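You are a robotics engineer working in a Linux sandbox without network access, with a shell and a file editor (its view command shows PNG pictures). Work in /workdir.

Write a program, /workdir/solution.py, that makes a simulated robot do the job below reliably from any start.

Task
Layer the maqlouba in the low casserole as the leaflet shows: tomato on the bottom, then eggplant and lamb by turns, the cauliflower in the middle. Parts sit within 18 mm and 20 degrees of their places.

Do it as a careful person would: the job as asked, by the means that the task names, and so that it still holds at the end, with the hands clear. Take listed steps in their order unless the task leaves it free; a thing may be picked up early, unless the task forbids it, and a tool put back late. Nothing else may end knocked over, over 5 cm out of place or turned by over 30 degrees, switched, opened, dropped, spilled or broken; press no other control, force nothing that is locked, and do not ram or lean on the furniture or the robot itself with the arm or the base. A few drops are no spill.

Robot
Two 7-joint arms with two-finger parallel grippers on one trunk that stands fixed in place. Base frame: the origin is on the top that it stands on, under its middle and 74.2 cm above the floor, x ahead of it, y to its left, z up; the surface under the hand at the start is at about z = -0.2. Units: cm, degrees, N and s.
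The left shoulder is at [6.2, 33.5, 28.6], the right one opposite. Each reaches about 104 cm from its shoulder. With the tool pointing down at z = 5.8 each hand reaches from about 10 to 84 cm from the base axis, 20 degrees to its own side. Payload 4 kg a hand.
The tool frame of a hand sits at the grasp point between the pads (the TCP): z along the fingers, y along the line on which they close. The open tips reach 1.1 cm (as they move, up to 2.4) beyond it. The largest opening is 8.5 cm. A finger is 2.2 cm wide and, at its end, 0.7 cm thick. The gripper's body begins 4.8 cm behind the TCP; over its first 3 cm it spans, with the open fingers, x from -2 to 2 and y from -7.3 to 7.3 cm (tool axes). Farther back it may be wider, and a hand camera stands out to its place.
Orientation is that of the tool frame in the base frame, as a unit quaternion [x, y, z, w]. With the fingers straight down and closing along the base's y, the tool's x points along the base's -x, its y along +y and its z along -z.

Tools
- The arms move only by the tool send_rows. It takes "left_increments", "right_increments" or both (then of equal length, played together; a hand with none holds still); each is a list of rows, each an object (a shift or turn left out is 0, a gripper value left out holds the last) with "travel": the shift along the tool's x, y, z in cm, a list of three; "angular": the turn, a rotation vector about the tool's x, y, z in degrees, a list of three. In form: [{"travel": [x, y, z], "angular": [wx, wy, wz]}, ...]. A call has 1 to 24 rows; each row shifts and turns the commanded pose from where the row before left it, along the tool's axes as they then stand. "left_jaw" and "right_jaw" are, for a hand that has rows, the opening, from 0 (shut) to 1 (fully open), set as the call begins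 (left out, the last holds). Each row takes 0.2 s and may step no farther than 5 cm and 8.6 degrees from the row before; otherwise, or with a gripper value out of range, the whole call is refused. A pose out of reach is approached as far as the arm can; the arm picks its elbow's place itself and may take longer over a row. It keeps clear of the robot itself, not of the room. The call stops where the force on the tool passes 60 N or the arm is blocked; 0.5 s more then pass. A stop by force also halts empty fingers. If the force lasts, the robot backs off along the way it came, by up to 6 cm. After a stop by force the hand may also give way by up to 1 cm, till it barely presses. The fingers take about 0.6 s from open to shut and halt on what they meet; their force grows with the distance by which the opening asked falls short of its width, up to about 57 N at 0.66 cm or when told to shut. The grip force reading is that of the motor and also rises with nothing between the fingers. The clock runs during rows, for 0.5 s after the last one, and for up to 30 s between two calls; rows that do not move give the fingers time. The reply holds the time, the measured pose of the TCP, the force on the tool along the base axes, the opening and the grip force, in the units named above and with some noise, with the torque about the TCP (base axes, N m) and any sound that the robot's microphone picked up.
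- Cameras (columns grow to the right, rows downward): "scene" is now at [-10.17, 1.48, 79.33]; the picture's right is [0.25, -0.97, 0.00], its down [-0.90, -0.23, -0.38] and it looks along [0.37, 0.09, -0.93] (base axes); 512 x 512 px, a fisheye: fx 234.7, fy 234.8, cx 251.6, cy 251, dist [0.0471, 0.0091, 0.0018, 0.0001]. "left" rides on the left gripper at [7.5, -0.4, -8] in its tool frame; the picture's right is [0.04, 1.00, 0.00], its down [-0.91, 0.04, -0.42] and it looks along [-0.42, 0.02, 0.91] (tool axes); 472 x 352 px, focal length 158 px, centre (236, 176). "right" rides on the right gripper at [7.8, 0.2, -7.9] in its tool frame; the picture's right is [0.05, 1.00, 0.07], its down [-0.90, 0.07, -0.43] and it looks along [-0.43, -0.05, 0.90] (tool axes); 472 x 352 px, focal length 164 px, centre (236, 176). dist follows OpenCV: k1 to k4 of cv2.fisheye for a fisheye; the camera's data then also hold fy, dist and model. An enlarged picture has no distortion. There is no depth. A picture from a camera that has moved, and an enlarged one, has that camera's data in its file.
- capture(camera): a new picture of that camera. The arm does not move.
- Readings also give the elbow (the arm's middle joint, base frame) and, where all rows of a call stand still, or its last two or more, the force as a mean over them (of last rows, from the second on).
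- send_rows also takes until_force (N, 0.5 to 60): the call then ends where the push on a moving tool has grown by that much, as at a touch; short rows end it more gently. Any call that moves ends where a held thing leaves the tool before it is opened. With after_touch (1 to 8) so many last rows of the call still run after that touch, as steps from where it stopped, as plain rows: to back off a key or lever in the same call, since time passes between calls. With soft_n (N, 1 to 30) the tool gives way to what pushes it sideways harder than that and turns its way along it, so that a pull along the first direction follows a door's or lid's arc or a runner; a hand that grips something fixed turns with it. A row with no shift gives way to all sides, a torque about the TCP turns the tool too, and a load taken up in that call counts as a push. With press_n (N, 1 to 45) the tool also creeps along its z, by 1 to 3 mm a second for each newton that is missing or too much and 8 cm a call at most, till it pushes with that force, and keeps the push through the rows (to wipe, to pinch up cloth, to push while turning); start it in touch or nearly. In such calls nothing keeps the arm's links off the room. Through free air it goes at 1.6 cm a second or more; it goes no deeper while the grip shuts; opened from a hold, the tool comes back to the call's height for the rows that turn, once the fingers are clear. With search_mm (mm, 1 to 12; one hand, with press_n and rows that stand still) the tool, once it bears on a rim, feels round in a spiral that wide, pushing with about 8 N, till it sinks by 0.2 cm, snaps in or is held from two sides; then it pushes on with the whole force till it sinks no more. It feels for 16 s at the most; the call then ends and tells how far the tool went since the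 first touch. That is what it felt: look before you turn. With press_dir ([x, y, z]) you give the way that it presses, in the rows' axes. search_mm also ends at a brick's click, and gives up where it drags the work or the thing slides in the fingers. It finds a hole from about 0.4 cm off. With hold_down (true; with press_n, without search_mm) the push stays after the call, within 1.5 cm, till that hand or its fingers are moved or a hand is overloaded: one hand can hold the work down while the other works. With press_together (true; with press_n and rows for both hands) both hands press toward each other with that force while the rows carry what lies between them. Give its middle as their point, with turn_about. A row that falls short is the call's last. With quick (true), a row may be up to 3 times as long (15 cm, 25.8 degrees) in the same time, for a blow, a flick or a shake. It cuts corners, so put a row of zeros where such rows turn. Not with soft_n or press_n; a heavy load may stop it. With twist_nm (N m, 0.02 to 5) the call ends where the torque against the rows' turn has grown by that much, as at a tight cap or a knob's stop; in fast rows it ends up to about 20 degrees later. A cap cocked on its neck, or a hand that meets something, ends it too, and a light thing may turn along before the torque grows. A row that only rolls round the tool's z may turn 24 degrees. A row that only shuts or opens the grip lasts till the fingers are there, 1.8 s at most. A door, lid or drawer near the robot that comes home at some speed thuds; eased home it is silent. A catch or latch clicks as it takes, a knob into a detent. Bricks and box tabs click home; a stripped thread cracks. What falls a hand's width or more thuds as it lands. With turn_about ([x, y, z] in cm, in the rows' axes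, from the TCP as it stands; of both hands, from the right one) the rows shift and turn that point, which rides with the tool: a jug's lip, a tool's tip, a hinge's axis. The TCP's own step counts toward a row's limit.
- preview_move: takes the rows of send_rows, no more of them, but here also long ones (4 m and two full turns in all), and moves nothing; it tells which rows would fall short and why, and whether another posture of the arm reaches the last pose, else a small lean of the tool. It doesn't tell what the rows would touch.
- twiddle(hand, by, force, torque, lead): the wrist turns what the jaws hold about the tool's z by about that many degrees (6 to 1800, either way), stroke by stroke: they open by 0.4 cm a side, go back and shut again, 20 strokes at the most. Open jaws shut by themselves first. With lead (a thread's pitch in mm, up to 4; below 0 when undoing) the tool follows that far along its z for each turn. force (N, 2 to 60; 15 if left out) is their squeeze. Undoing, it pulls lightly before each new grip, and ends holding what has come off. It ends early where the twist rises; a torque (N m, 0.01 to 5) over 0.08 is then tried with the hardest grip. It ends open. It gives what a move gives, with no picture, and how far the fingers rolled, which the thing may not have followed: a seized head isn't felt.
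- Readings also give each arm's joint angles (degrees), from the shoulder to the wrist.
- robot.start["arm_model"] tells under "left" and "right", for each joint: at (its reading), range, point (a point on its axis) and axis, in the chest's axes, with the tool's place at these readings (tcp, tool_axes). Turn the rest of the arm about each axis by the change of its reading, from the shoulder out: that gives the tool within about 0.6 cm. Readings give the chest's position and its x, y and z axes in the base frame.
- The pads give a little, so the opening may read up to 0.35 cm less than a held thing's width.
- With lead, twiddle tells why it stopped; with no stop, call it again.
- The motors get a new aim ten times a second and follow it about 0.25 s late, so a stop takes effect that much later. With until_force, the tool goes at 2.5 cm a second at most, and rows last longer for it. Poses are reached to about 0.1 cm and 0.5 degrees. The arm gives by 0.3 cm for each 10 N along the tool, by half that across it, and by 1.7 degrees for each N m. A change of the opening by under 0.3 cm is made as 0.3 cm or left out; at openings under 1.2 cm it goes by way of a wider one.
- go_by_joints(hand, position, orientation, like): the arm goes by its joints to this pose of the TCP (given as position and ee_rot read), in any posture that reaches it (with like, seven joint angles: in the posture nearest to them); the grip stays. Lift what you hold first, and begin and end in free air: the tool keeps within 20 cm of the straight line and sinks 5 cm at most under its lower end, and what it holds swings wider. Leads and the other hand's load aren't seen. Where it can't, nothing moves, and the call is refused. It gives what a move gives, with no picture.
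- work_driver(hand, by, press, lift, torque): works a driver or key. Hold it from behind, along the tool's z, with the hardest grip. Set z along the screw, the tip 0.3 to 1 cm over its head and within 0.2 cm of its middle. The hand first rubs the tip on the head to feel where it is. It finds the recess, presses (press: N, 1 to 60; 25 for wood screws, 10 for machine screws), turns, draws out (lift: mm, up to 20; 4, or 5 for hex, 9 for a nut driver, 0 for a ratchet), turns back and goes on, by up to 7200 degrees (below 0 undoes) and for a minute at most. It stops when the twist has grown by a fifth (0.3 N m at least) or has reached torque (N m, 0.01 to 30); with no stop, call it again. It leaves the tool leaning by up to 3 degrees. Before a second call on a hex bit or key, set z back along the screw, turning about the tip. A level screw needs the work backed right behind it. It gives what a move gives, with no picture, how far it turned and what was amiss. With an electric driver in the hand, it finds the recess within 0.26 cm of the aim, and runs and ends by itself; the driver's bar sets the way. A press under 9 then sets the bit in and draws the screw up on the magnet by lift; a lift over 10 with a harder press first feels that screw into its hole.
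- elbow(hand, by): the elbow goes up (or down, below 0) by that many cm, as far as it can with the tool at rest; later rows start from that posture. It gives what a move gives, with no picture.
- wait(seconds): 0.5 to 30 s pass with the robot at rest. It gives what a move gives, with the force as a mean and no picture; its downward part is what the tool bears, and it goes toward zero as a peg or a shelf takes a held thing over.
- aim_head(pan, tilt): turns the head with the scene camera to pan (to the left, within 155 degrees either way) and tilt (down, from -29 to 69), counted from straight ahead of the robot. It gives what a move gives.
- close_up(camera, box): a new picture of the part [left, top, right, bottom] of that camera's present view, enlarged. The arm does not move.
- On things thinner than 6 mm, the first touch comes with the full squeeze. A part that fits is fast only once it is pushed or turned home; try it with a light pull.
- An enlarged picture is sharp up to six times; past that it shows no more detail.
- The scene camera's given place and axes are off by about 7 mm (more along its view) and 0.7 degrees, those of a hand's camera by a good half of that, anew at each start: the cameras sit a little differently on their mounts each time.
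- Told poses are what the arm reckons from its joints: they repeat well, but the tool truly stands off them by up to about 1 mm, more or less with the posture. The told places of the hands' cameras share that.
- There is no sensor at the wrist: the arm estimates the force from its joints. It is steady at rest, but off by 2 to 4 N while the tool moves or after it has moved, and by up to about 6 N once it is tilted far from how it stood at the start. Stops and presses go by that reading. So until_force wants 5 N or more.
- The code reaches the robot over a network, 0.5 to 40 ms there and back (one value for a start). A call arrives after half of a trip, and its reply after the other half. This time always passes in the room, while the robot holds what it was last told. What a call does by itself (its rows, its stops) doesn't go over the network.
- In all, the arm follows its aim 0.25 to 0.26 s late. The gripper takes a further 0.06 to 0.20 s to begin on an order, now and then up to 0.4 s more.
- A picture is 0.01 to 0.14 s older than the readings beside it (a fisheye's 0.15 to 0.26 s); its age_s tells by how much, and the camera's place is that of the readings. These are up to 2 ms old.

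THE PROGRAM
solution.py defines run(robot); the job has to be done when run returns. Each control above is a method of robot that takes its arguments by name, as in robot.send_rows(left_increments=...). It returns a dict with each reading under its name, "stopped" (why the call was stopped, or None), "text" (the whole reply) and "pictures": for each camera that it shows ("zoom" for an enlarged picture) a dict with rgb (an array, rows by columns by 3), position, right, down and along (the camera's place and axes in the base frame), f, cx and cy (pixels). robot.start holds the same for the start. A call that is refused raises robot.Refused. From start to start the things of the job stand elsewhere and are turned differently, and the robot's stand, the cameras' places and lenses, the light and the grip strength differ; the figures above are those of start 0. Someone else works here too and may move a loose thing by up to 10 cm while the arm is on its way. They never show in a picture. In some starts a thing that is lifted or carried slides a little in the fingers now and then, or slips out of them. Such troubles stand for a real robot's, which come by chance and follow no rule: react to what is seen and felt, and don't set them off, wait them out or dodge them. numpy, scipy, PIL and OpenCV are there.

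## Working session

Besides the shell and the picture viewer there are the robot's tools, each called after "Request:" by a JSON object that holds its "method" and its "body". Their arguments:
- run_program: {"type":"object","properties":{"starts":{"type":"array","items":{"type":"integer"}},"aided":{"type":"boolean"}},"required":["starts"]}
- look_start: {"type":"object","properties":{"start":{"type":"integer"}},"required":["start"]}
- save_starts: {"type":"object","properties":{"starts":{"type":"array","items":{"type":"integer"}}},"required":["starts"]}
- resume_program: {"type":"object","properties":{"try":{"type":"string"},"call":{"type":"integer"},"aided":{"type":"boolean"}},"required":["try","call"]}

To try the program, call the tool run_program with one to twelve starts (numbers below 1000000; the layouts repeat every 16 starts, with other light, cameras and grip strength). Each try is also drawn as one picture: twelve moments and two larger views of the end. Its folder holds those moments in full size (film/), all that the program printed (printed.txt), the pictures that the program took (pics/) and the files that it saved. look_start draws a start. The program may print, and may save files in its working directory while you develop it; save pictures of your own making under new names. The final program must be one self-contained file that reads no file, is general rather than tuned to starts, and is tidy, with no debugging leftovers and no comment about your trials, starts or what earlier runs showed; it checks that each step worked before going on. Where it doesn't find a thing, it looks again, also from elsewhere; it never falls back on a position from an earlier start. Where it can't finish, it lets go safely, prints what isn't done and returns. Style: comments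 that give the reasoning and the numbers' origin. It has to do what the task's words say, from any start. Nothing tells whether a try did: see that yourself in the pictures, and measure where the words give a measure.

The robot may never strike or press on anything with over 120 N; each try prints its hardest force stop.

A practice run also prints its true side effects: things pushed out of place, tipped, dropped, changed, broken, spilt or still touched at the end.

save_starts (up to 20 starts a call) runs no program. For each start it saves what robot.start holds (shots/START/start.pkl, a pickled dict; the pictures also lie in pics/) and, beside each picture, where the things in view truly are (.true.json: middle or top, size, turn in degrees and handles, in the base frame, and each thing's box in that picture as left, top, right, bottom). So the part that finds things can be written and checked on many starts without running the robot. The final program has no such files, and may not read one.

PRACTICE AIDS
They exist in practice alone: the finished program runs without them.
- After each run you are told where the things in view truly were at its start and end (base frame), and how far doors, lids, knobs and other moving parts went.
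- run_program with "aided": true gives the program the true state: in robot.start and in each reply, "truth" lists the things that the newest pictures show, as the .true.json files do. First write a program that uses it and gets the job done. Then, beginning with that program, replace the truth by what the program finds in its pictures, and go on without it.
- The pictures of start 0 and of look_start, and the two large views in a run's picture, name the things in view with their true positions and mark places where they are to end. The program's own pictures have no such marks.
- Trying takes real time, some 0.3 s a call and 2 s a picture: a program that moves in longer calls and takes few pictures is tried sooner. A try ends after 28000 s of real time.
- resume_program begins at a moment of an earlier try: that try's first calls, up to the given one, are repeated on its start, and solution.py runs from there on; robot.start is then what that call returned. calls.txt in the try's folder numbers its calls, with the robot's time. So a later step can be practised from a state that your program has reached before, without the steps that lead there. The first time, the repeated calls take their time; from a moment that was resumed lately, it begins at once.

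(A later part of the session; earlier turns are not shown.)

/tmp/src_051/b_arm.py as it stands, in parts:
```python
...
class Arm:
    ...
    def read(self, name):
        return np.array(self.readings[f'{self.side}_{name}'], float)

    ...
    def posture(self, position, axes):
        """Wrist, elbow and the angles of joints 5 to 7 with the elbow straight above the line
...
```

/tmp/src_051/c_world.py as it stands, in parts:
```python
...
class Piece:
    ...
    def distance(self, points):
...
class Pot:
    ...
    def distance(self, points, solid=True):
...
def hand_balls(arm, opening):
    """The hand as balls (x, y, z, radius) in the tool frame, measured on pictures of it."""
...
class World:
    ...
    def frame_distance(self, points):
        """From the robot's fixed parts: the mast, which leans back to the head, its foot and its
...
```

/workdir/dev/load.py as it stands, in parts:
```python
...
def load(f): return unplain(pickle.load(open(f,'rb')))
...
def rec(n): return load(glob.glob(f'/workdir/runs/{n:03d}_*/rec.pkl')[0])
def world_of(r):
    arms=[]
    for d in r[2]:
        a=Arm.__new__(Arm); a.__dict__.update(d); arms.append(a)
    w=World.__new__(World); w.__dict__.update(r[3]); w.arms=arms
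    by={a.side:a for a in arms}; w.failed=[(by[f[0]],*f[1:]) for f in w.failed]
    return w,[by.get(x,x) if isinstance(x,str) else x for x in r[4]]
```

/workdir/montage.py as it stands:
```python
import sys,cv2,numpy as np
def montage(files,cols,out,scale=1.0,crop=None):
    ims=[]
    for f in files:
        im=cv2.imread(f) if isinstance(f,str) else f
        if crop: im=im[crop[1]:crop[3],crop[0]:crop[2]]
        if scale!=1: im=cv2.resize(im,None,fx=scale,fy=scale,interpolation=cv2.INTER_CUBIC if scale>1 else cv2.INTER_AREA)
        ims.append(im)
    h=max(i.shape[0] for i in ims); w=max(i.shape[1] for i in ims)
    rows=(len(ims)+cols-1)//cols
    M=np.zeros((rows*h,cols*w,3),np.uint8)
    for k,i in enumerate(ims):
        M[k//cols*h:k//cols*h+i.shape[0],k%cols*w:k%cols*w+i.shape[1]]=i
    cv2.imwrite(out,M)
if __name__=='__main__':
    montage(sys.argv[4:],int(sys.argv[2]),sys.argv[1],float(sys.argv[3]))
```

```bash
cd /workdir && sed -n 290,300p src/c_world.py; cat dev/lambstat2.py; python dev/lambstat2.py 39; grep -n "^707s" -A32 runs/052_start149/log.txt | grep -v jaws | cut -c1-150
```

```text
    def distrust(self, arm, position, axes):
        """A cost for poses like those that failed, so that the next try is a different one."""
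        cost = np.zeros(len(position))
        for failed_arm, failed_position, failed_axes in self.failed:
            if failed_arm is arm:
                alike = dot(axes[:, :, 1], failed_axes[:, 1])
                cost += ((level_distance(position, failed_position) < 3)
                         * (2 * alike ** 4 + 0.5 * np.maximum(alike, 0)))
        return cost

    def route(self, arm, position, axes):
import glob,re,sys,numpy as np
lo=int(sys.argv[1]); rows=[]
for f in sorted(glob.glob('/workdir/runs/0*/log.txt')):
    n=int(f.split('/')[-2][:3])
    if n<lo or n in (44,45): continue
    cur=None
    for l in open(f):
        if l.startswith('  grasp c'):
            m=re.match(r'  grasp c(\S+) w(\S+) o\S+ lean(\d+) dir\S+ held\[(.*?)\]',l)
            cur=dict(run=f.split('/')[-2],c=float(m[1]),w=float(m[2]),lean=int(m[3]),z=float(m[4].split()[2]),h=[],touch=[],rel=0,lamb=False,res='');rows.append(cur)
        elif cur is None: continue
        elif l.startswith('  hand'):
            m=re.search(r'r\[(.*?)\] (\w+) .* t(\d+) s(\S+)(?: err \[(.*?)\] T(\d+))?',l)
            cur['kind']=m[2]; cur['h'].append(f"s{m[4]} r{float(m[1].split()[1]):.0f} t{m[3]}"+(f"/T{m[6]} e{np.linalg.norm(np.array(m[5].split(),float)):.1f},{float(m[5].split()[2]):.1f}" if m[6] else ''))
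        elif l.startswith('  release'): cur['rel']=1
        elif l.startswith('  touched') and cur['rel']: cur['touch'].append(l.split()[2])
        elif l.startswith('Trying'): cur['res']+=' ~'+l[14:45].strip()
        elif l.startswith('  review'): cur['res']+=' !'*('!' in l); cur=None
        elif 'inspect' in l: cur['res']+=' (out)'; cur=None
L=[r for r in rows if r.get('kind')=='lamb']
for r in sorted(L,key=lambda r:(r['w']>4.25,min(float(h.split()[0][1:]) for h in r['h']))):
    if r['w']>4.25 or r['res'] or r['touch'] or min(float(h.split()[0][1:]) for h in r['h'])<.36: print(r['run'].replace('_start','/'),f"c{r['c']} w{r['w']} l{r['lean']} z{r['z']:.1f}",' | '.join(r['h']),r['touch'] or '',r['res'])
print(len(L),sum(r['w']>4.25 for r in L))
for k in ('toma','eggp','lamb','caul'): print(k,sum(r.get('kind')==k for r in rows),[r['touch'] for r in rows if r.get('kind')==k and r['touch']])
043/112 c1.81 w3.9 l15 z2.5 s0.43 r2 t2 | s0.08 r0 t0   ~the lamb isn't in the fingers. !
043/109 c0.0 w3.7 l0 z1.5 s0.36 r1 t1 | s0.11 r1 t1   ~the lamb isn't in the fingers.
052/156 c1.7 w3.8 l15 z2.6 s0.12 r-1 t1   ~the lamb isn't in the fingers. (out)
041/48 c1.26 w3.9 l15 z2.5 s0.15 r0 t0   ~the lamb isn't in the fingers. (out)
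041/48 c1.34 w3.9 l15 z2.5 s0.16 r1 t1   ~the lamb isn't in the fingers. (out)
046/128 c0.31 w3.9 l15 z1.6 s0.16 r-1 t1   ~the lamb isn't in the fingers. (out)
043/103 c0.14 w4.0 l7 z1.5 s0.39 r3 t3 | s0.17 r-0 t0   ~the lamb isn't in the fingers. !
049/48 c1.78 w3.9 l15 z2.5 s0.17 r-1 t1   ~the lamb isn't in the fingers. (out)
039/10 c0.25 w3.5 l15 z1.9 s0.19 r0 t0/T0 e0.4,-0.0 | s0.33 r1 t1/T0 e0.2,0.1  
049/48 c1.87 w3.9 l15 z2.5 s0.20 r-1 t1   ~the lamb isn't in the fingers. (out)
049/48 c1.97 w3.9 l15 z2.5 s0.20 r0 t1   ~the lamb isn't in the fingers. (out)
049/144 c1.8 w3.9 l15 z2.5 s0.22 r-1 t1   ~the lamb isn't in the fingers. (out)
049/144 c1.87 w3.9 l15 z2.5 s0.22 r-1 t1   ~the lamb isn't in the fingers. (out)
052/154 c0.0 w3.5 l0 z1.6 s0.52 r1 t1 | s0.22 r1 t1 | s0.25 r1 t1  
042/103 c0.16 w4.0 l7 z1.5 s0.24 r1 t1 | s0.27 r-0 t0  
046/133 c0.47 w3.9 l7 z1.5 s0.27 r1 t1 | s0.24 r1 t1  
040/45 c0.0 w3.7 l0 z1.5 s0.25 r1 t1 | s0.41 r1 t1  
043/111 c0.0 w3.9 l0 z1.4 s0.26 r-1 t1   ~the lamb isn't in the fingers. (out)
046/135 c0.31 w4.0 l8 z1.5 s0.30 r-1 t1 | s0.26 r-0 t0  
049/128 c1.92 w3.9 l15 z2.5 s0.26 r0 t0   ~stopped in row 4 (left hand): t ~the lamb isn't in the fingers. (out)
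049/128 c1.8 w3.9 l15 z2.5 s0.28 r0 t1   ~the lamb isn't in the fingers. (out)
052/152 c1.83 w3.9 l15 z1.7 s0.28 r2 t2 | s0.37 r1 t2 | s0.33 r1 t2  
041/48 c1.3 w3.9 l15 z2.5 s0.29 r1 t1   ~the lamb isn't in the fingers. (out)
050/143 c0.06 w3.9 l7 z1.5 s0.37 r-0 t0 | s0.29 r-0 t0 | s0.36 r1 t1  
046/133 c0.0 w3.9 l0 z1.4 s0.35 r2 t2 | s0.30 r2 t2  
050/144 c0.45 w3.9 l15 z1.6 s0.46 r0 t2/T0 e0.1,-0.1 | s0.42 r-0 t2/T2 e0.4,-0.2 | s0.30 r0 t1/T1 e0.2,-0.1  
052/154 c0.26 w3.5 l15 z1.9 s0.44 r1 t1/T0 e0.1,0.1 | s0.47 r44 t44/T1 e0.7,-0.6 | s0.32 r-1 t9/T35 e0.5,-0.4 | s0.30 r-1 t9/T34 e0.4,-0.3   (out)
043/111 c0.0 w3.9 l0 z1.4 s0.44 r1 t1 | s0.31 r-9 t9   ~the lamb isn't in the fingers.
048/144 c0.32 w3.9 l15 z1.6 s0.48 r1 t1 | s0.31 r2 t2  
049/128 c0.34 w3.9 l15 z1.6 s0.45 r0 t0 | s0.31 r-0 t3   ~stopped in row 8 (left hand): t ~the lamb isn't in the fingers. (out)
039/29 c0.0 w3.7 l0 z1.5 s0.32 r1 t1 | s0.38 r1 t1  
043/112 c0.31 w3.9 l15 z1.6 s0.40 r0 t0 | s0.32 r2 t2  
043/111 c0.06 w3.9 l8 z1.5 s0.33 r0 t0 | s0.43 r1 t1  
043/111 c0.44 w3.9 l0 z1.4 s0.34 r1 t1 | s0.43 r1 t1  
046/135 c1.45 w4.0 l8 z2.4 s0.40 r-1 t1 | s0.35 r2 t2  
049/48 c0.53 w3.9 l15 z1.6 s0.46 r1 t2 | s0.44 r2 t2 | s0.52 r16 t16 | s0.46 r0 t16 | s0.37 r-0 t1 | s0.35 r1 t2   ~the lamb has slid in the finger (out)
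040/48 c0.44 w3.9 l17 z1.6 s0.38 r2 t169/T171 e0.3,-0.0 | s0.37 r1 t179/T178 e0.2,0.1   (out)
049/128 c2.03 w3.9 l15 z2.5 s0.37 r45 t46   ~the lamb isn't in the fingers. (out)
052/156 c5.34 w3.8 l22 z2.5 s0.44 r2 t2 | s0.38 r1 t5 | s0.51 r-1 t6 | s0.54 r1 t1   (out)
041/48 c2.15 w3.3 l23 z1.9 s0.42 r-1 t100 | s0.41 r1 t82   (out)
040/22 c0.02 w3.8 l0 z1.4 s0.52 r2 t2 | s0.47 r1 t1   ~stopped in row 1 (left hand): t
040/48 c1.52 w3.9 l12 z1.5 s0.52 r0 t170 | s0.47 r-1 t159   (out)
040/48 c1.3 w3.9 l29 z1.8 s0.48 r1 t167 | s0.52 r1 t179   (out)
043/103 c0.25 w5.0 l15 z1.5 s0.58 r-0 t0 | s0.09 r0 t0   ~the lamb isn't in the fingers.
041/48 c1.17 w4.9 l15 z2.4 s0.10 r-0 t0/T102 e10.2,9.5   ~the lamb isn't in the fingers. (out)
052/152 c1.99 w4.8 l22 z1.6 s0.11 r-1 t1   ~stopped in row 3 (left hand): t ~the lamb isn't in the fingers. (out)
043/111 c1.1 w4.8 l15 z1.5 s0.13 r-0 t0   ~the lamb isn't in the fingers. (out)
049/142 c5.42 w5.0 l30 z2.3 s0.64 r1 t1 | s0.51 r1 t1 | s0.13 r0 t0  
049/110 c3.72 w5.0 l30 z1.6 s0.59 r1 t1 | s0.58 r1 t1 | s0.14 r0 t2  
052/152 c1.99 w4.8 l22 z1.6 s0.14 r-1 t1   ~the lamb isn't in the fingers. (out)
050/132 c1.51 w4.9 l15 z1.5 s0.59 r-1 t1 | s0.15 r-1 t1   ~stopped in row 15 (right hand): ~the lamb isn't in the fingers. !
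043/111 c0.89 w4.8 l15 z1.5 s0.16 r0 t0   ~the lamb isn't in the fingers. (out)
040/48 c2.02 w4.3 l25 z1.7 s0.17 r0 t169/T171 e11.2,11.1   ~the lamb isn't in the fingers. (out)
052/152 c1.99 w4.8 l23 z1.6 s0.17 r-0 t1   ~the lamb isn't in the fingers. (out)
048/144 c0.56 w4.9 l22 z1.6 s0.19 r-0 t0/T36 e0.5,0.2 | s0.18 r0 t0/T36 e1.2,0.4   !
052/152 c1.99 w4.8 l23 z1.6 s0.18 r-0 t1   ~stopped in row 3 (left hand): t ~the lamb isn't in the fingers. (out)
040/48 c2.8 w4.3 l25 z1.7 s0.20 r2 t168/T171 e10.8,10.7   ~the lamb isn't in the fingers. (out)
052/152 c1.99 w4.8 l23 z1.6 s0.63 r-0 t0 | s0.49 r1 t2 | s0.21 r-0 t0  
039/9 c1.26 w4.9 l23 z2.4 s0.23 r-0 t0   ~the lamb isn't in the fingers. (out)
046/128 c0.56 w4.9 l23 z1.6 s0.23 r-0 t0 | s0.24 r1 t1  
042/103 c0.76 w5.0 l7 z2.2 s0.47 r0 t0 | s0.24 r-0 t0   ~the lamb isn't in the fingers.
042/103 c0.63 w5.0 l23 z1.2 s0.27 r0 t87   (out)
039/10 c0.75 w4.4 l0 z2.4 s0.52 r0 t0 | s0.29 r0 t0  
039/9 c0.76 w4.9 l7 z2.2 s0.30 r-0 t0 | s0.32 r1 t1  
043/109 c2.64 w4.6 l14 z2.5 s0.30 r0 t9/T0 e0.1,-0.0 | s0.35 r-1 t1/T9 e0.1,-0.1  
043/109 c0.71 w4.6 l22 z1.7 s0.31 r-2 t2 | s0.40 r-1 t1  
043/110 c0.25 w5.0 l15 z1.4 s0.56 r1 t1 | s0.32 r-0 t0   ~the lamb isn't in the fingers.
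040/48 c2.29 w4.3 l23 z1.7 s0.41 r-0 t180/T171 e0.5,0.4 | s0.33 r0 t180/T171 e0.4,0.3   (out)
042/103 c0.61 w5.0 l23 z1.2 s0.34 r1 t86   (out)
046/133 c3.75 w4.9 l0 z0.9 s0.34 r0 t80 | s0.49 r1 t19  
041/48 c2.3 w4.9 l23 z2.0 s0.36 r1 t80 | s0.55 r3 t7   (out)
042/103 c0.69 w5.0 l23 z1.2 s0.36 r0 t95   (out)
050/132 c1.98 w4.9 l15 z1.5 s0.54 r-1 t1 | s0.36 r-0 t1  
042/101 c8.05 w4.9 l8 z1.0 s0.50 r0 t80 | s0.37 r1 t19  
046/126 c0.16 w5.0 l7 z1.3 s0.37 r0 t0 | s0.41 r1 t1  
046/126 c0.06 w5.0 l8 z1.3 s0.39 r-0 t0 | s0.38 r-0 t0  
039/9 c0.76 w4.9 l7 z2.2 s0.46 r1 t1 | s0.39 r-0 t0  
040/19 c0.7 w4.8 l0 z2.2 s0.46 r-0 t0 | s0.39 r0 t10  
040/22 c0.9 w4.8 l7 z2.3 s0.50 r-1 t1 | s0.40 r-1 t1  
040/45 c0.7 w4.6 l0 z2.3 s0.53 r-0 t0 | s0.40 r-0 t0  
042/103 c0.67 w5.0 l15 z1.1 s0.46 r-1 t94 | s0.40 r-0 t70   (out)
046/130 c0.65 w4.7 l22 z1.7 s0.54 r1 t1 | s0.40 r-1 t1 | s0.48 r3 t3 | s0.53 r0 t10  
041/28 c1.65 w4.8 l14 z2.3 s0.42 r-0 t9/T0 e0.1,-0.1 | s0.41 r0 t0/T9 e0.2,0.0  
042/103 c0.76 w5.0 l15 z1.1 s0.41 r1 t97 | s0.57 r-1 t79   (out)
048/144 c6.9 w4.9 l24 z2.4 s0.41 r-2 t29/T22 e0.3,-0.2 | s0.53 r-1 t1/T9 e0.2,-0.1   (out)
052/149 c1.28 w4.9 l15 z1.5 s0.51 r0 t0 | s0.45 r2 t2 | s0.41 r2 t2  
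042/106 c0.76 w4.4 l0 z2.4 s0.54 r-0 t0 | s0.42 r0 t0  
043/110 c1.7 w5.0 l28 z1.5 s0.42 r1 t168 | s0.50 r-0 t90   (out)
046/135 c0.25 w5.0 l15 z1.4 s0.42 r1 t1 | s0.45 r0 t10  
040/45 c1.56 w4.6 l15 z2.5 s0.50 r0 t0/T0 e0.2,0.1 | s0.43 r0 t0/T0 e0.1,0.1  
040/48 c1.52 w4.9 l15 z2.4 s0.57 r1 t1 | s0.43 r0 t0  
041/61 c1.77 w4.6 l15 z2.5 s0.43 r-0 t0/T0 e0.1,0.1 | s0.45 r0 t0/T0 e0.3,0.1  
042/103 c2.9 w5.0 l29 z1.5 s0.43 r0 t171 | s0.44 r-0 t100   (out)
043/110 c0.0 w5.0 l0 z1.2 s0.52 r-1 t1 | s0.43 r-1 t1  
043/110 c1.66 w5.0 l38 z1.3 s0.43 r-1 t99 | s0.53 r1 t9   (out)
043/111 c1.45 w4.8 l22 z1.6 s0.50 r2 t2 | s0.43 r1 t1  
046/134 c5.02 w4.8 l30 z1.6 s0.59 r2 t2 | s0.43 r1 t11  
039/2 c0.7 w4.7 l0 z2.2 s0.52 r-1 t0 | s0.44 r0 t10  
039/4 c1.25 w4.8 l15 z1.5 s0.44 r-0 t0 | s0.57 r1 t1  
040/24 c0.95 w4.9 l15 z2.4 s0.46 r-1 t1 | s0.44 r0 t0  
042/102 c0.92 w4.8 l0 z2.2 s0.51 r-0 t0 | s0.44 r-0 t10  
042/105 c0.76 w4.9 l7 z2.2 s0.44 r0 t0 | s0.54 r-0 t0  
042/103 c4.79 w5.1 l13 z2.2 s0.45 r2 t170 | s0.50 r2 t178   (out)
042/104 c0.87 w4.8 l7 z2.3 s0.45 r-2 t2 | s0.50 r-0 t0  
039/13 c0.7 w4.7 l0 z2.2 s0.53 r0 t0 | s0.46 r0 t0  
041/23 c0.76 w5.0 l7 z2.2 s0.51 r0 t0 | s0.46 r0 t0  
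041/23 c0.76 w5.0 l7 z2.2 s0.46 r0 t0 | s0.50 r0 t0  
041/31 c0.79 w4.8 l8 z2.3 s0.55 r-1 t1 | s0.46 r-0 t0  
039/11 c0.7 w4.5 l0 z2.3 s0.48 r-0 t0 | s0.56 r-0 t10  
039/13 c1.67 w4.7 l15 z2.5 s0.52 r-1 t1/T0 e0.2,0.1 | s0.48 r0 t0/T1 e0.3,0.2  
039/29 c0.7 w4.6 l0 z2.3 s0.48 r-0 t0 | s0.50 r-0 t0  
039/6 c0.95 w4.8 l7 z2.3 s0.48 r-2 t2 | s0.56 r-1 t1  
039/6 c2.85 w4.8 l30 z2.4 s0.61 r2 t2 | s0.48 r-0 t0  
039/9 c1.26 w4.9 l22 z2.4 s0.48 r-0 t0 | s0.53 r2 t2  
042/107 c0.7 w4.5 l0 z2.3 s0.49 r-0 t0 | s0.48 r0 t0  
046/125 c0.25 w4.6 l15 z1.6 s0.48 r1 t1 | s0.52 r2 t2  
046/127 c0.56 w4.8 l22 z1.6 s0.48 r-0 t0 | s0.54 r1 t1  
039/11 c0.85 w4.5 l7 z2.4 s0.51 r-0 t0/T0 e0.1,0.1 | s0.49 r-0 t0/T0 e0.2,0.2  
040/24 c1.97 w4.9 l30 z2.3 s0.51 r0 t0 | s0.49 r0 t0  
041/25 c1.28 w4.9 l23 z2.4 s0.50 r1 t1 | s0.49 r1 t1  
042/105 c1.29 w4.9 l22 z2.4 s0.61 r1 t1 | s0.49 r0 t0  
046/124 c1.36 w4.8 l15 z1.6 s0.52 r0 t0 | s0.49 r0 t0  
046/132 c0.61 w4.9 l23 z1.6 s0.52 r-1 t1 | s0.49 r1 t1  
039/29 c1.37 w4.6 l15 z2.5 s0.52 r-0 t0/T0 e0.2,0.1 | s0.50 r-1 t9/T10 e0.3,0.3  
042/100 c0.76 w4.9 l8 z2.2 s0.56 r0 t0 | s0.50 r1 t1  
042/102 c2.33 w4.8 l38 z2.3 s0.57 r1 t1 | s0.50 r-1 t1  
042/103 c0.7 w5.0 l23 z1.2 s0.50 r-2 t93   (out)
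042/103 c2.04 w5.0 l23 z1.2 s0.50 r-2 t94   (out)
052/156 c1.72 w4.8 l15 z1.6 s0.66 r1 t1/T0 e0.1,0.1 | s0.54 r0 t10/T10 e0.1,0.1 | s0.56 r0 t0/T2 e0.2,0.2 | s0.50 r1 t1/T2 e0.3,0.2  
039/10 c1.09 w4.4 l7 z2.5 s0.51 r0 t0 | s0.52 r0 t0  
039/4 c0.76 w4.9 l8 z2.2 s0.55 r-0 t0 | s0.51 r0 t0  
041/61 c0.7 w4.6 l0 z2.3 s0.51 r-1 t1 | s0.51 r-0 t10  
042/104 c0.56 w4.8 l23 z1.6 s0.62 r-0 t0 | s0.51 r0 t0  
042/104 c2.07 w4.8 l30 z2.3 s0.53 r-0 t0 | s0.51 r1 t1  
042/107 c0.86 w4.5 l7 z2.5 s0.58 r0 t0 | s0.51 r-0 t0  
043/103 c6.1 w4.3 l35 z1.7 s0.63 r-0 t99 | s0.51 r0 t9   ~no more tomato was in sight. !
043/109 c0.73 w4.6 l23 z1.7 s0.51 r-1 t1 | s0.54 r-0 t0  
043/112 c1.3 w4.9 l0 z2.1 s0.51 r-0 t0  
040/22 c2.86 w4.8 l30 z2.4 s0.58 r2 t2/T0 e0.2,0.0 | s0.52 r0 t0/T2 e0.3,0.1  
040/5 c5.7 w4.9 l8 z1.0 s0.52 r-0 t80/T80 e0.1,0.1 | s0.55 r1 t19/T20 e0.2,0.1  
042/100 c1.33 w4.9 l22 z2.4 s0.55 r-1 t1 | s0.52 r1 t1  
042/103 c0.68 w5.0 l23 z1.2 s0.52 r-2 t94   (out)
049/128 c2.01 w4.9 l15 z1.1 s0.52 r1 t79 | s0.65 r-0 t10 | s0.60 r0 t20  
049/142 c0.59 w5.0 l7 z1.3 s0.56 r0 t1 | s0.53 r1 t1 | s0.52 r0 t0  
039/2 c1.9 w4.7 l23 z2.5 s0.55 r-0 t0 | s0.53 r1 t1  
040/4 c0.76 w4.9 l8 z2.2 s0.53 r0 t0 | s0.54 r0 t0  
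040/4 c1.13 w4.9 l15 z2.4 s0.58 r-1 t1 | s0.53 r2 t2  
042/103 c0.68 w5.0 l23 z1.2 s0.53 r-1 t94   (out)
042/103 c0.63 w5.0 l23 z1.2 s0.53 r-0 t88   (out)
046/125 c3.56 w4.6 l37 z1.7 s0.53 r0 t0 | s0.54 r1 t9  
046/126 c1.56 w5.0 l38 z1.5 s0.53 r-1 t1 | s0.54 r-1 t9  
049/110 c0.81 w5.0 l7 z1.3 s0.62 r0 t1 | s0.62 r1 t1 | s0.53 r0 t0  
052/149 c7.23 w4.9 l8 z1.0 s0.54 r-1 t81/T80 e0.2,0.2 | s0.56 r1 t19/T18 e0.2,0.1 | s0.54 r1 t19/T19 e0.2,0.1 | s0.57 r1 t19/T19 e0.2,0.1 | s0.56 r0 t19/T19 e0.2,0.1 | s0.56 r0 t19/T19 e0.1,0.1 | s0.54 r0 t19/T20 e0.2,0.1 | s0.53 r0 t19/T20 e0.1,0.0 | s0.54 r0 t19/T20 e0.2,0.1 | s0.58 r-0 t19/T20 e0.2,0.1 | s0.58 r0 t19/T20 e0.2,0.2 | s0.58 r-0 t19/T21 e0.2,0.1 | s0.60 r0 t19/T21 e0.2,0.1 | s0.55 r0 t19/T20 e0.2,0.1 ['1.61', '1.86', '1.76', '1.69', '1.65']  ~the lamb met something on its w ~the lamb met something on its w ~the lamb met something on its w ~the lamb met something on its w ~the lamb met something on its w (out)
042/103 c0.71 w5.0 l23 z1.2 s0.54 r-0 t86   (out)
042/103 c0.62 w5.0 l23 z1.2 s0.55 r-0 t85   (out)
043/110 c1.48 w5.0 l30 z1.6 s0.61 r-0 t0 | s0.56 r0 t0 | s0.55 r1 t1  
042/103 c0.62 w5.0 l23 z1.2 s0.57 r-0 t85   ~stopped in row 1 (right hand): (out)
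247 114
toma 472 [['0.28'], ['0.16'], ['0.2'], ['0.16'], ['0.17'], ['0.03'], ['0.3'], ['0.31'], ['0.23'], ['0.25'], ['0.27'], ['0.26'], ['0.13'], ['0.09'], ['0.19'], ['0.17'], ['0.06'], ['0.33'], ['0.3'], ['0.22'], ['0.09'], ['0.26'], ['0.04'], ['0.26'], ['0.18'], ['0.29'], ['0.18'], ['0.22'], ['0.16'], ['0.29'], ['0.28'], ['0.24'], ['0.09'], ['0.23'], ['0.09'], ['0.16'], ['0.24'], ['0.17'], ['0.08'], ['0.17'], ['0.28'], ['0.19'], ['0.24'], ['0.22'], ['0.16'], ['0.3'], ['0.09'], ['0.21'], ['0.13'], ['0.2'], ['0.2'], ['0.06'], ['0.13'], ['0.09'], ['0.26'], ['0.23'], ['0.13'], ['0.22'], ['0.23'], ['0.09'], ['0.21'], ['0.27'], ['0.06'], ['0.1'], ['0.07'], ['0.1'], ['0.24'], ['0.69'], ['0.15'], ['0.18'], ['0.14'], ['0.13'], ['0.2'], ['0.27'], ['0.16'], ['0.17'], ['0.29'], ['0.08'], ['0.04'], ['0.25'], ['0.1'], ['0.23'], ['0.05'], ['0.15'], ['0.16'], ['0.15'], ['0.1'], ['0.08'], ['0.1'], ['0.1'], ['0.18'], ['0.29'], ['0.14'], ['0.26'], ['0.11'], ['0.2'], ['0.19'], ['0.25'], ['0.12'], ['0.2'], ['0.21'], ['0.06'], ['0.06']]
eggp 198 [['0.18'], ['0.21'], ['0.2']]
lamb 247 [['1.61', '1.86', '1.76', '1.69', '1.65']]
caul 76 []
141:707s inspect left lamb [51.71 31.48  1.75] 4 -> lamb [51.97 32.17  1.49] t80 s0.50 err [0.07 0.07 0.09] T80
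142-  grasp c7.23 w4.9 o6.7 lean8 dir-42 held[-0.   -0.    1.02] j[14. 26. 65.]
143-  near [-0.11 -0.07  0.  ] s0.55
149-  hand d[-0.17  0.04 -0.04] r[-1. -1.  1.] lamb [51.89 32.01 12.7 ] t81 s0.54 err [-0.01  0.01  0.2 ] T80 w-0.10 F2.6
150-  release c13.67 [37.13 25.84  4.28] lean69 j[ 21.  98. 153.]
151-  hand d[ 0.19 -0.27 -0.07] r[-1.  1.  1.] lamb [36.47 26.45 13.43] t19 s0.56 err [ 0.07 -0.05  0.13] T18 w-0.10 F2.4
152-  release c13.96 [37.33 25.95  4.12] lean68 j[ 21.  99. 154.]
153-  hand d[-0.05 -0.01  0.03] r[-0.  1.  0.] lamb [36.63 26.54  5.8 ] t19 s0.54 err [ 0.13 -0.16  0.1 ] T19 w-0.10 F2.6
154-  touched, left 1.61 [ 2.9 -3.7  5.1]
155-   in  lay_down left 87
156-Trying again: the lamb met something on its way down.
157-  hand d[0.09 0.06 0.07] r[ 0.  1. -0.] lamb [36.65 26.42 13.39] t19 s0.57 err [ 0.15 -0.08  0.09] T19 w-0.10 F1.6
158-  release c15.52 [37.34 25.84  3.76] lean67 j[ 21.  97. 154.]
159-  hand d[0.06 0.07 0.11] r[-0.  0.  0.] lamb [36.66 26.69  5.45] t19 s0.56 err [ 0.16 -0.11  0.15] T19 w-0.10 F1.5
160-  touched, left 1.86 [ 2.8 -3.   4.7]
161-   in  lay_down left 90
162-Trying again: the lamb met something on its way down.
163-  hand d[-0.14 -0.06 -0.11] r[ 0.  0. -0.] lamb [36.63 26.63 13.31] t19 s0.56 err [ 0.03 -0.07  0.11] T19 w-0.10 F2.3
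164-  release c17.41 [37.33 25.88  3.77] lean66 j[ 21.  96. 154.]
165-  hand d[-0.    0.03  0.04] r[-0.  0.  0.] lamb [36.66 26.59  5.35] t19 s0.54 err [ 0.16 -0.11  0.05] T20 w-0.10 F2.2
166-  touched, left 1.76 [ 2.7 -2.1  5.8]
167-   in  lay_down left 93
168-Trying again: the lamb met something on its way down.
169-  hand d[ 0.01  0.01 -0.09] r[ 0.  0. -0.] lamb [36.67 26.47 13.32] t19 s0.53 err [ 0.07 -0.13  0.02] T20 w-0.10 F2.5
170-  release c19.70 [37.27 25.89  3.78] lean66 j[ 21.  96. 154.]
171-  hand d[-0.    0.03  0.08] r[-0.  0.  0.] lamb [36.63 26.62  5.35] t19 s0.54 err [ 0.13 -0.18  0.05] T20 w-0.10 F2.0
172-  touched, left 1.69 [ 3.  -3.2  5.1]
173-   in  lay_down left 96
```

```bash
cd /workdir && cat > dev/t_149.py <<'E'
import sys; sys.path.insert(0,'/workdir/dev')
from load import *
R=load('runs/052_start149/rec.pkl')
for i in (87,90,99):
    w,x=world_of(R[i]); a=w.arms[0]
    print(a.position,a.axes.T,a.read('joint angles'),a.read('wrist_force'),a.read('wrist_torque'),'elbow',a.read('elbow'),'wrist',a.posture(a.position,a.axes)[0])
print(w.pot,w.pot.table,w.leaflet,w.clearings,[(p.kind,p.centre,round(p.score,2)) for p in w.outside])
b=hand_balls(a,5.5); pts=a.position+b[:,:3]@a.axes.T
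for k in np.argsort(w.pot.distance(pts,False)-b[:,3])[:3]: print('pot',b[k],pts[k],w.pot.distance(pts,False)[k]-b[k,3])
for k in np.argsort(pts[:,2]-b[:,3])[:4]: print('low',b[k],pts[k])
for k in np.argsort(w.frame_distance(pts)-b[:,3])[:2]: print('frame',b[k],pts[k],w.frame_distance(pts)[k]-b[k,3])
for k in np.argsort(w.leaflet.distance(pts)-b[:,3])[:2]: print('leaf',b[k],pts[k],w.leaflet.distance(pts)[k]-b[k,3])
E
python dev/t_149.py; ls runs/052_start149/film
```

```text
[37.33 25.71  5.71] [[-0.01  0.44  0.9 ]
 [ 0.85  0.47 -0.23]
 [-0.52  0.76 -0.38]] [  40.8   69.4   14.5   77.9   12.7   96.  -143.9] [ 2.9 -3.7  5.1] [-0.4   0.11  0.21] elbow [36.18  7.72 43.2 ] wrist [53.49  2.1  17.52]
[37.3  25.95  5.62] [[-0.02  0.45  0.89]
 [ 0.85  0.47 -0.22]
 [-0.52  0.76 -0.39]] [  40.9   69.    15.2   78.6   12.2   95.  -143.9] [ 2.8 -3.   4.7] [-0.17  0.02  0.27] elbow [36.11  7.69 43.5 ] wrist [53.44  2.49 17.75]
[37.3  25.77  5.43] [[-0.03  0.47  0.88]
 [ 0.85  0.48 -0.23]
 [-0.53  0.74 -0.41]] [  41.1   68.8   16.2   78.8   10.9   94.3 -142.6] [ 2.3 -3.1  4.4] [-0.24  0.15  0.12] elbow [35.92  7.6  43.71] wrist [53.62  2.72 18.1 ]
Pot(rim=array([34.68, -4.98,  8.19]), scale=np.float64(1.00186110272281), far_handle=np.float64(-4.0)) -0.2514009903352985 Leaflet(foot=array([52.52, -7.45, -0.38]), backward=np.int64(-6)) [array([ 27.8 , -46.67,   0.93]), array([ 27.07, -37.63,   0.9 ]), array([26.32, 28.6 ,  0.83]), array([ 13.76, -49.95,  -0.41]), array([ 20.08, -34.75,   0.9 ]), array([ 11.33, -23.03,  -0.38]), array([38.56, 34.38, -0.31]), array([36.66, 26.54,  0.9 ]), array([ 34.56, -26.35,   0.91]), array([14.5 ,  6.75, -0.47])] [('cauliflower', array([38.51, 13.48,  1.75]), 0.42), ('lamb', array([45.71, 17.98,  1.75]), 0.35), ('lamb', array([3.55, 2.44, 1.75]), 0.28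), ('lamb', array([26.83,  7.75,  1.75]), 0.28), ('lamb', array([20.57,  9.52,  1.75]), 0.27), ('lamb', array([ 38.07, -50.09,   1.75]), 0.25), ('lamb', array([38.66, 37.15,  1.75]), 0.21), ('lamb', array([ 1.83, -3.83,  1.75]), 0.2)]
pot [  0.    0.  -21.    4.2] [48.37 10.13 14.03] 5.393216956905204
pot [  0.    0.  -17.    4.2] [46.26 13.11 12.39] 5.4631146405143065
pot [  0.     0.   -30.95   5.5 ] [53.62  2.72 18.1 ] 5.504570624561364
low [-1.1   3.45  2.    0.  ] [39.2  28.39  2.86]
low [-1.1   2.75  2.    0.  ] [38.61 28.05  3.01]
low [-0.7   4.05  1.4   0.  ] [40.02 28.41  3.32]
low [-1.1   3.45  0.8   0.  ] [39.84 27.49  3.35]
frame [ 1.1  -3.45  2.    0.  ] [33.29 26.13  6.37] 23.341745997011195
frame [ 0.7  -4.05  1.4   0.  ] [33.1  25.21  6.4 ] 23.40479659678162
leaf [  0.     0.   -30.95   5.5 ] [53.62  2.72 18.1 ] 2.8622938965024343
leaf [  0.    0.  -25.    4.2] [50.48  7.15 15.66] 6.2491146421502455
00_0s.png
01_36s.png
02_86s.png
03_120s.png
04_170s.png
05_244s.png
06_345s.png
07_475s.png
08_654s.png
09_774s.png
10_905s.png
11_1011s.png
```

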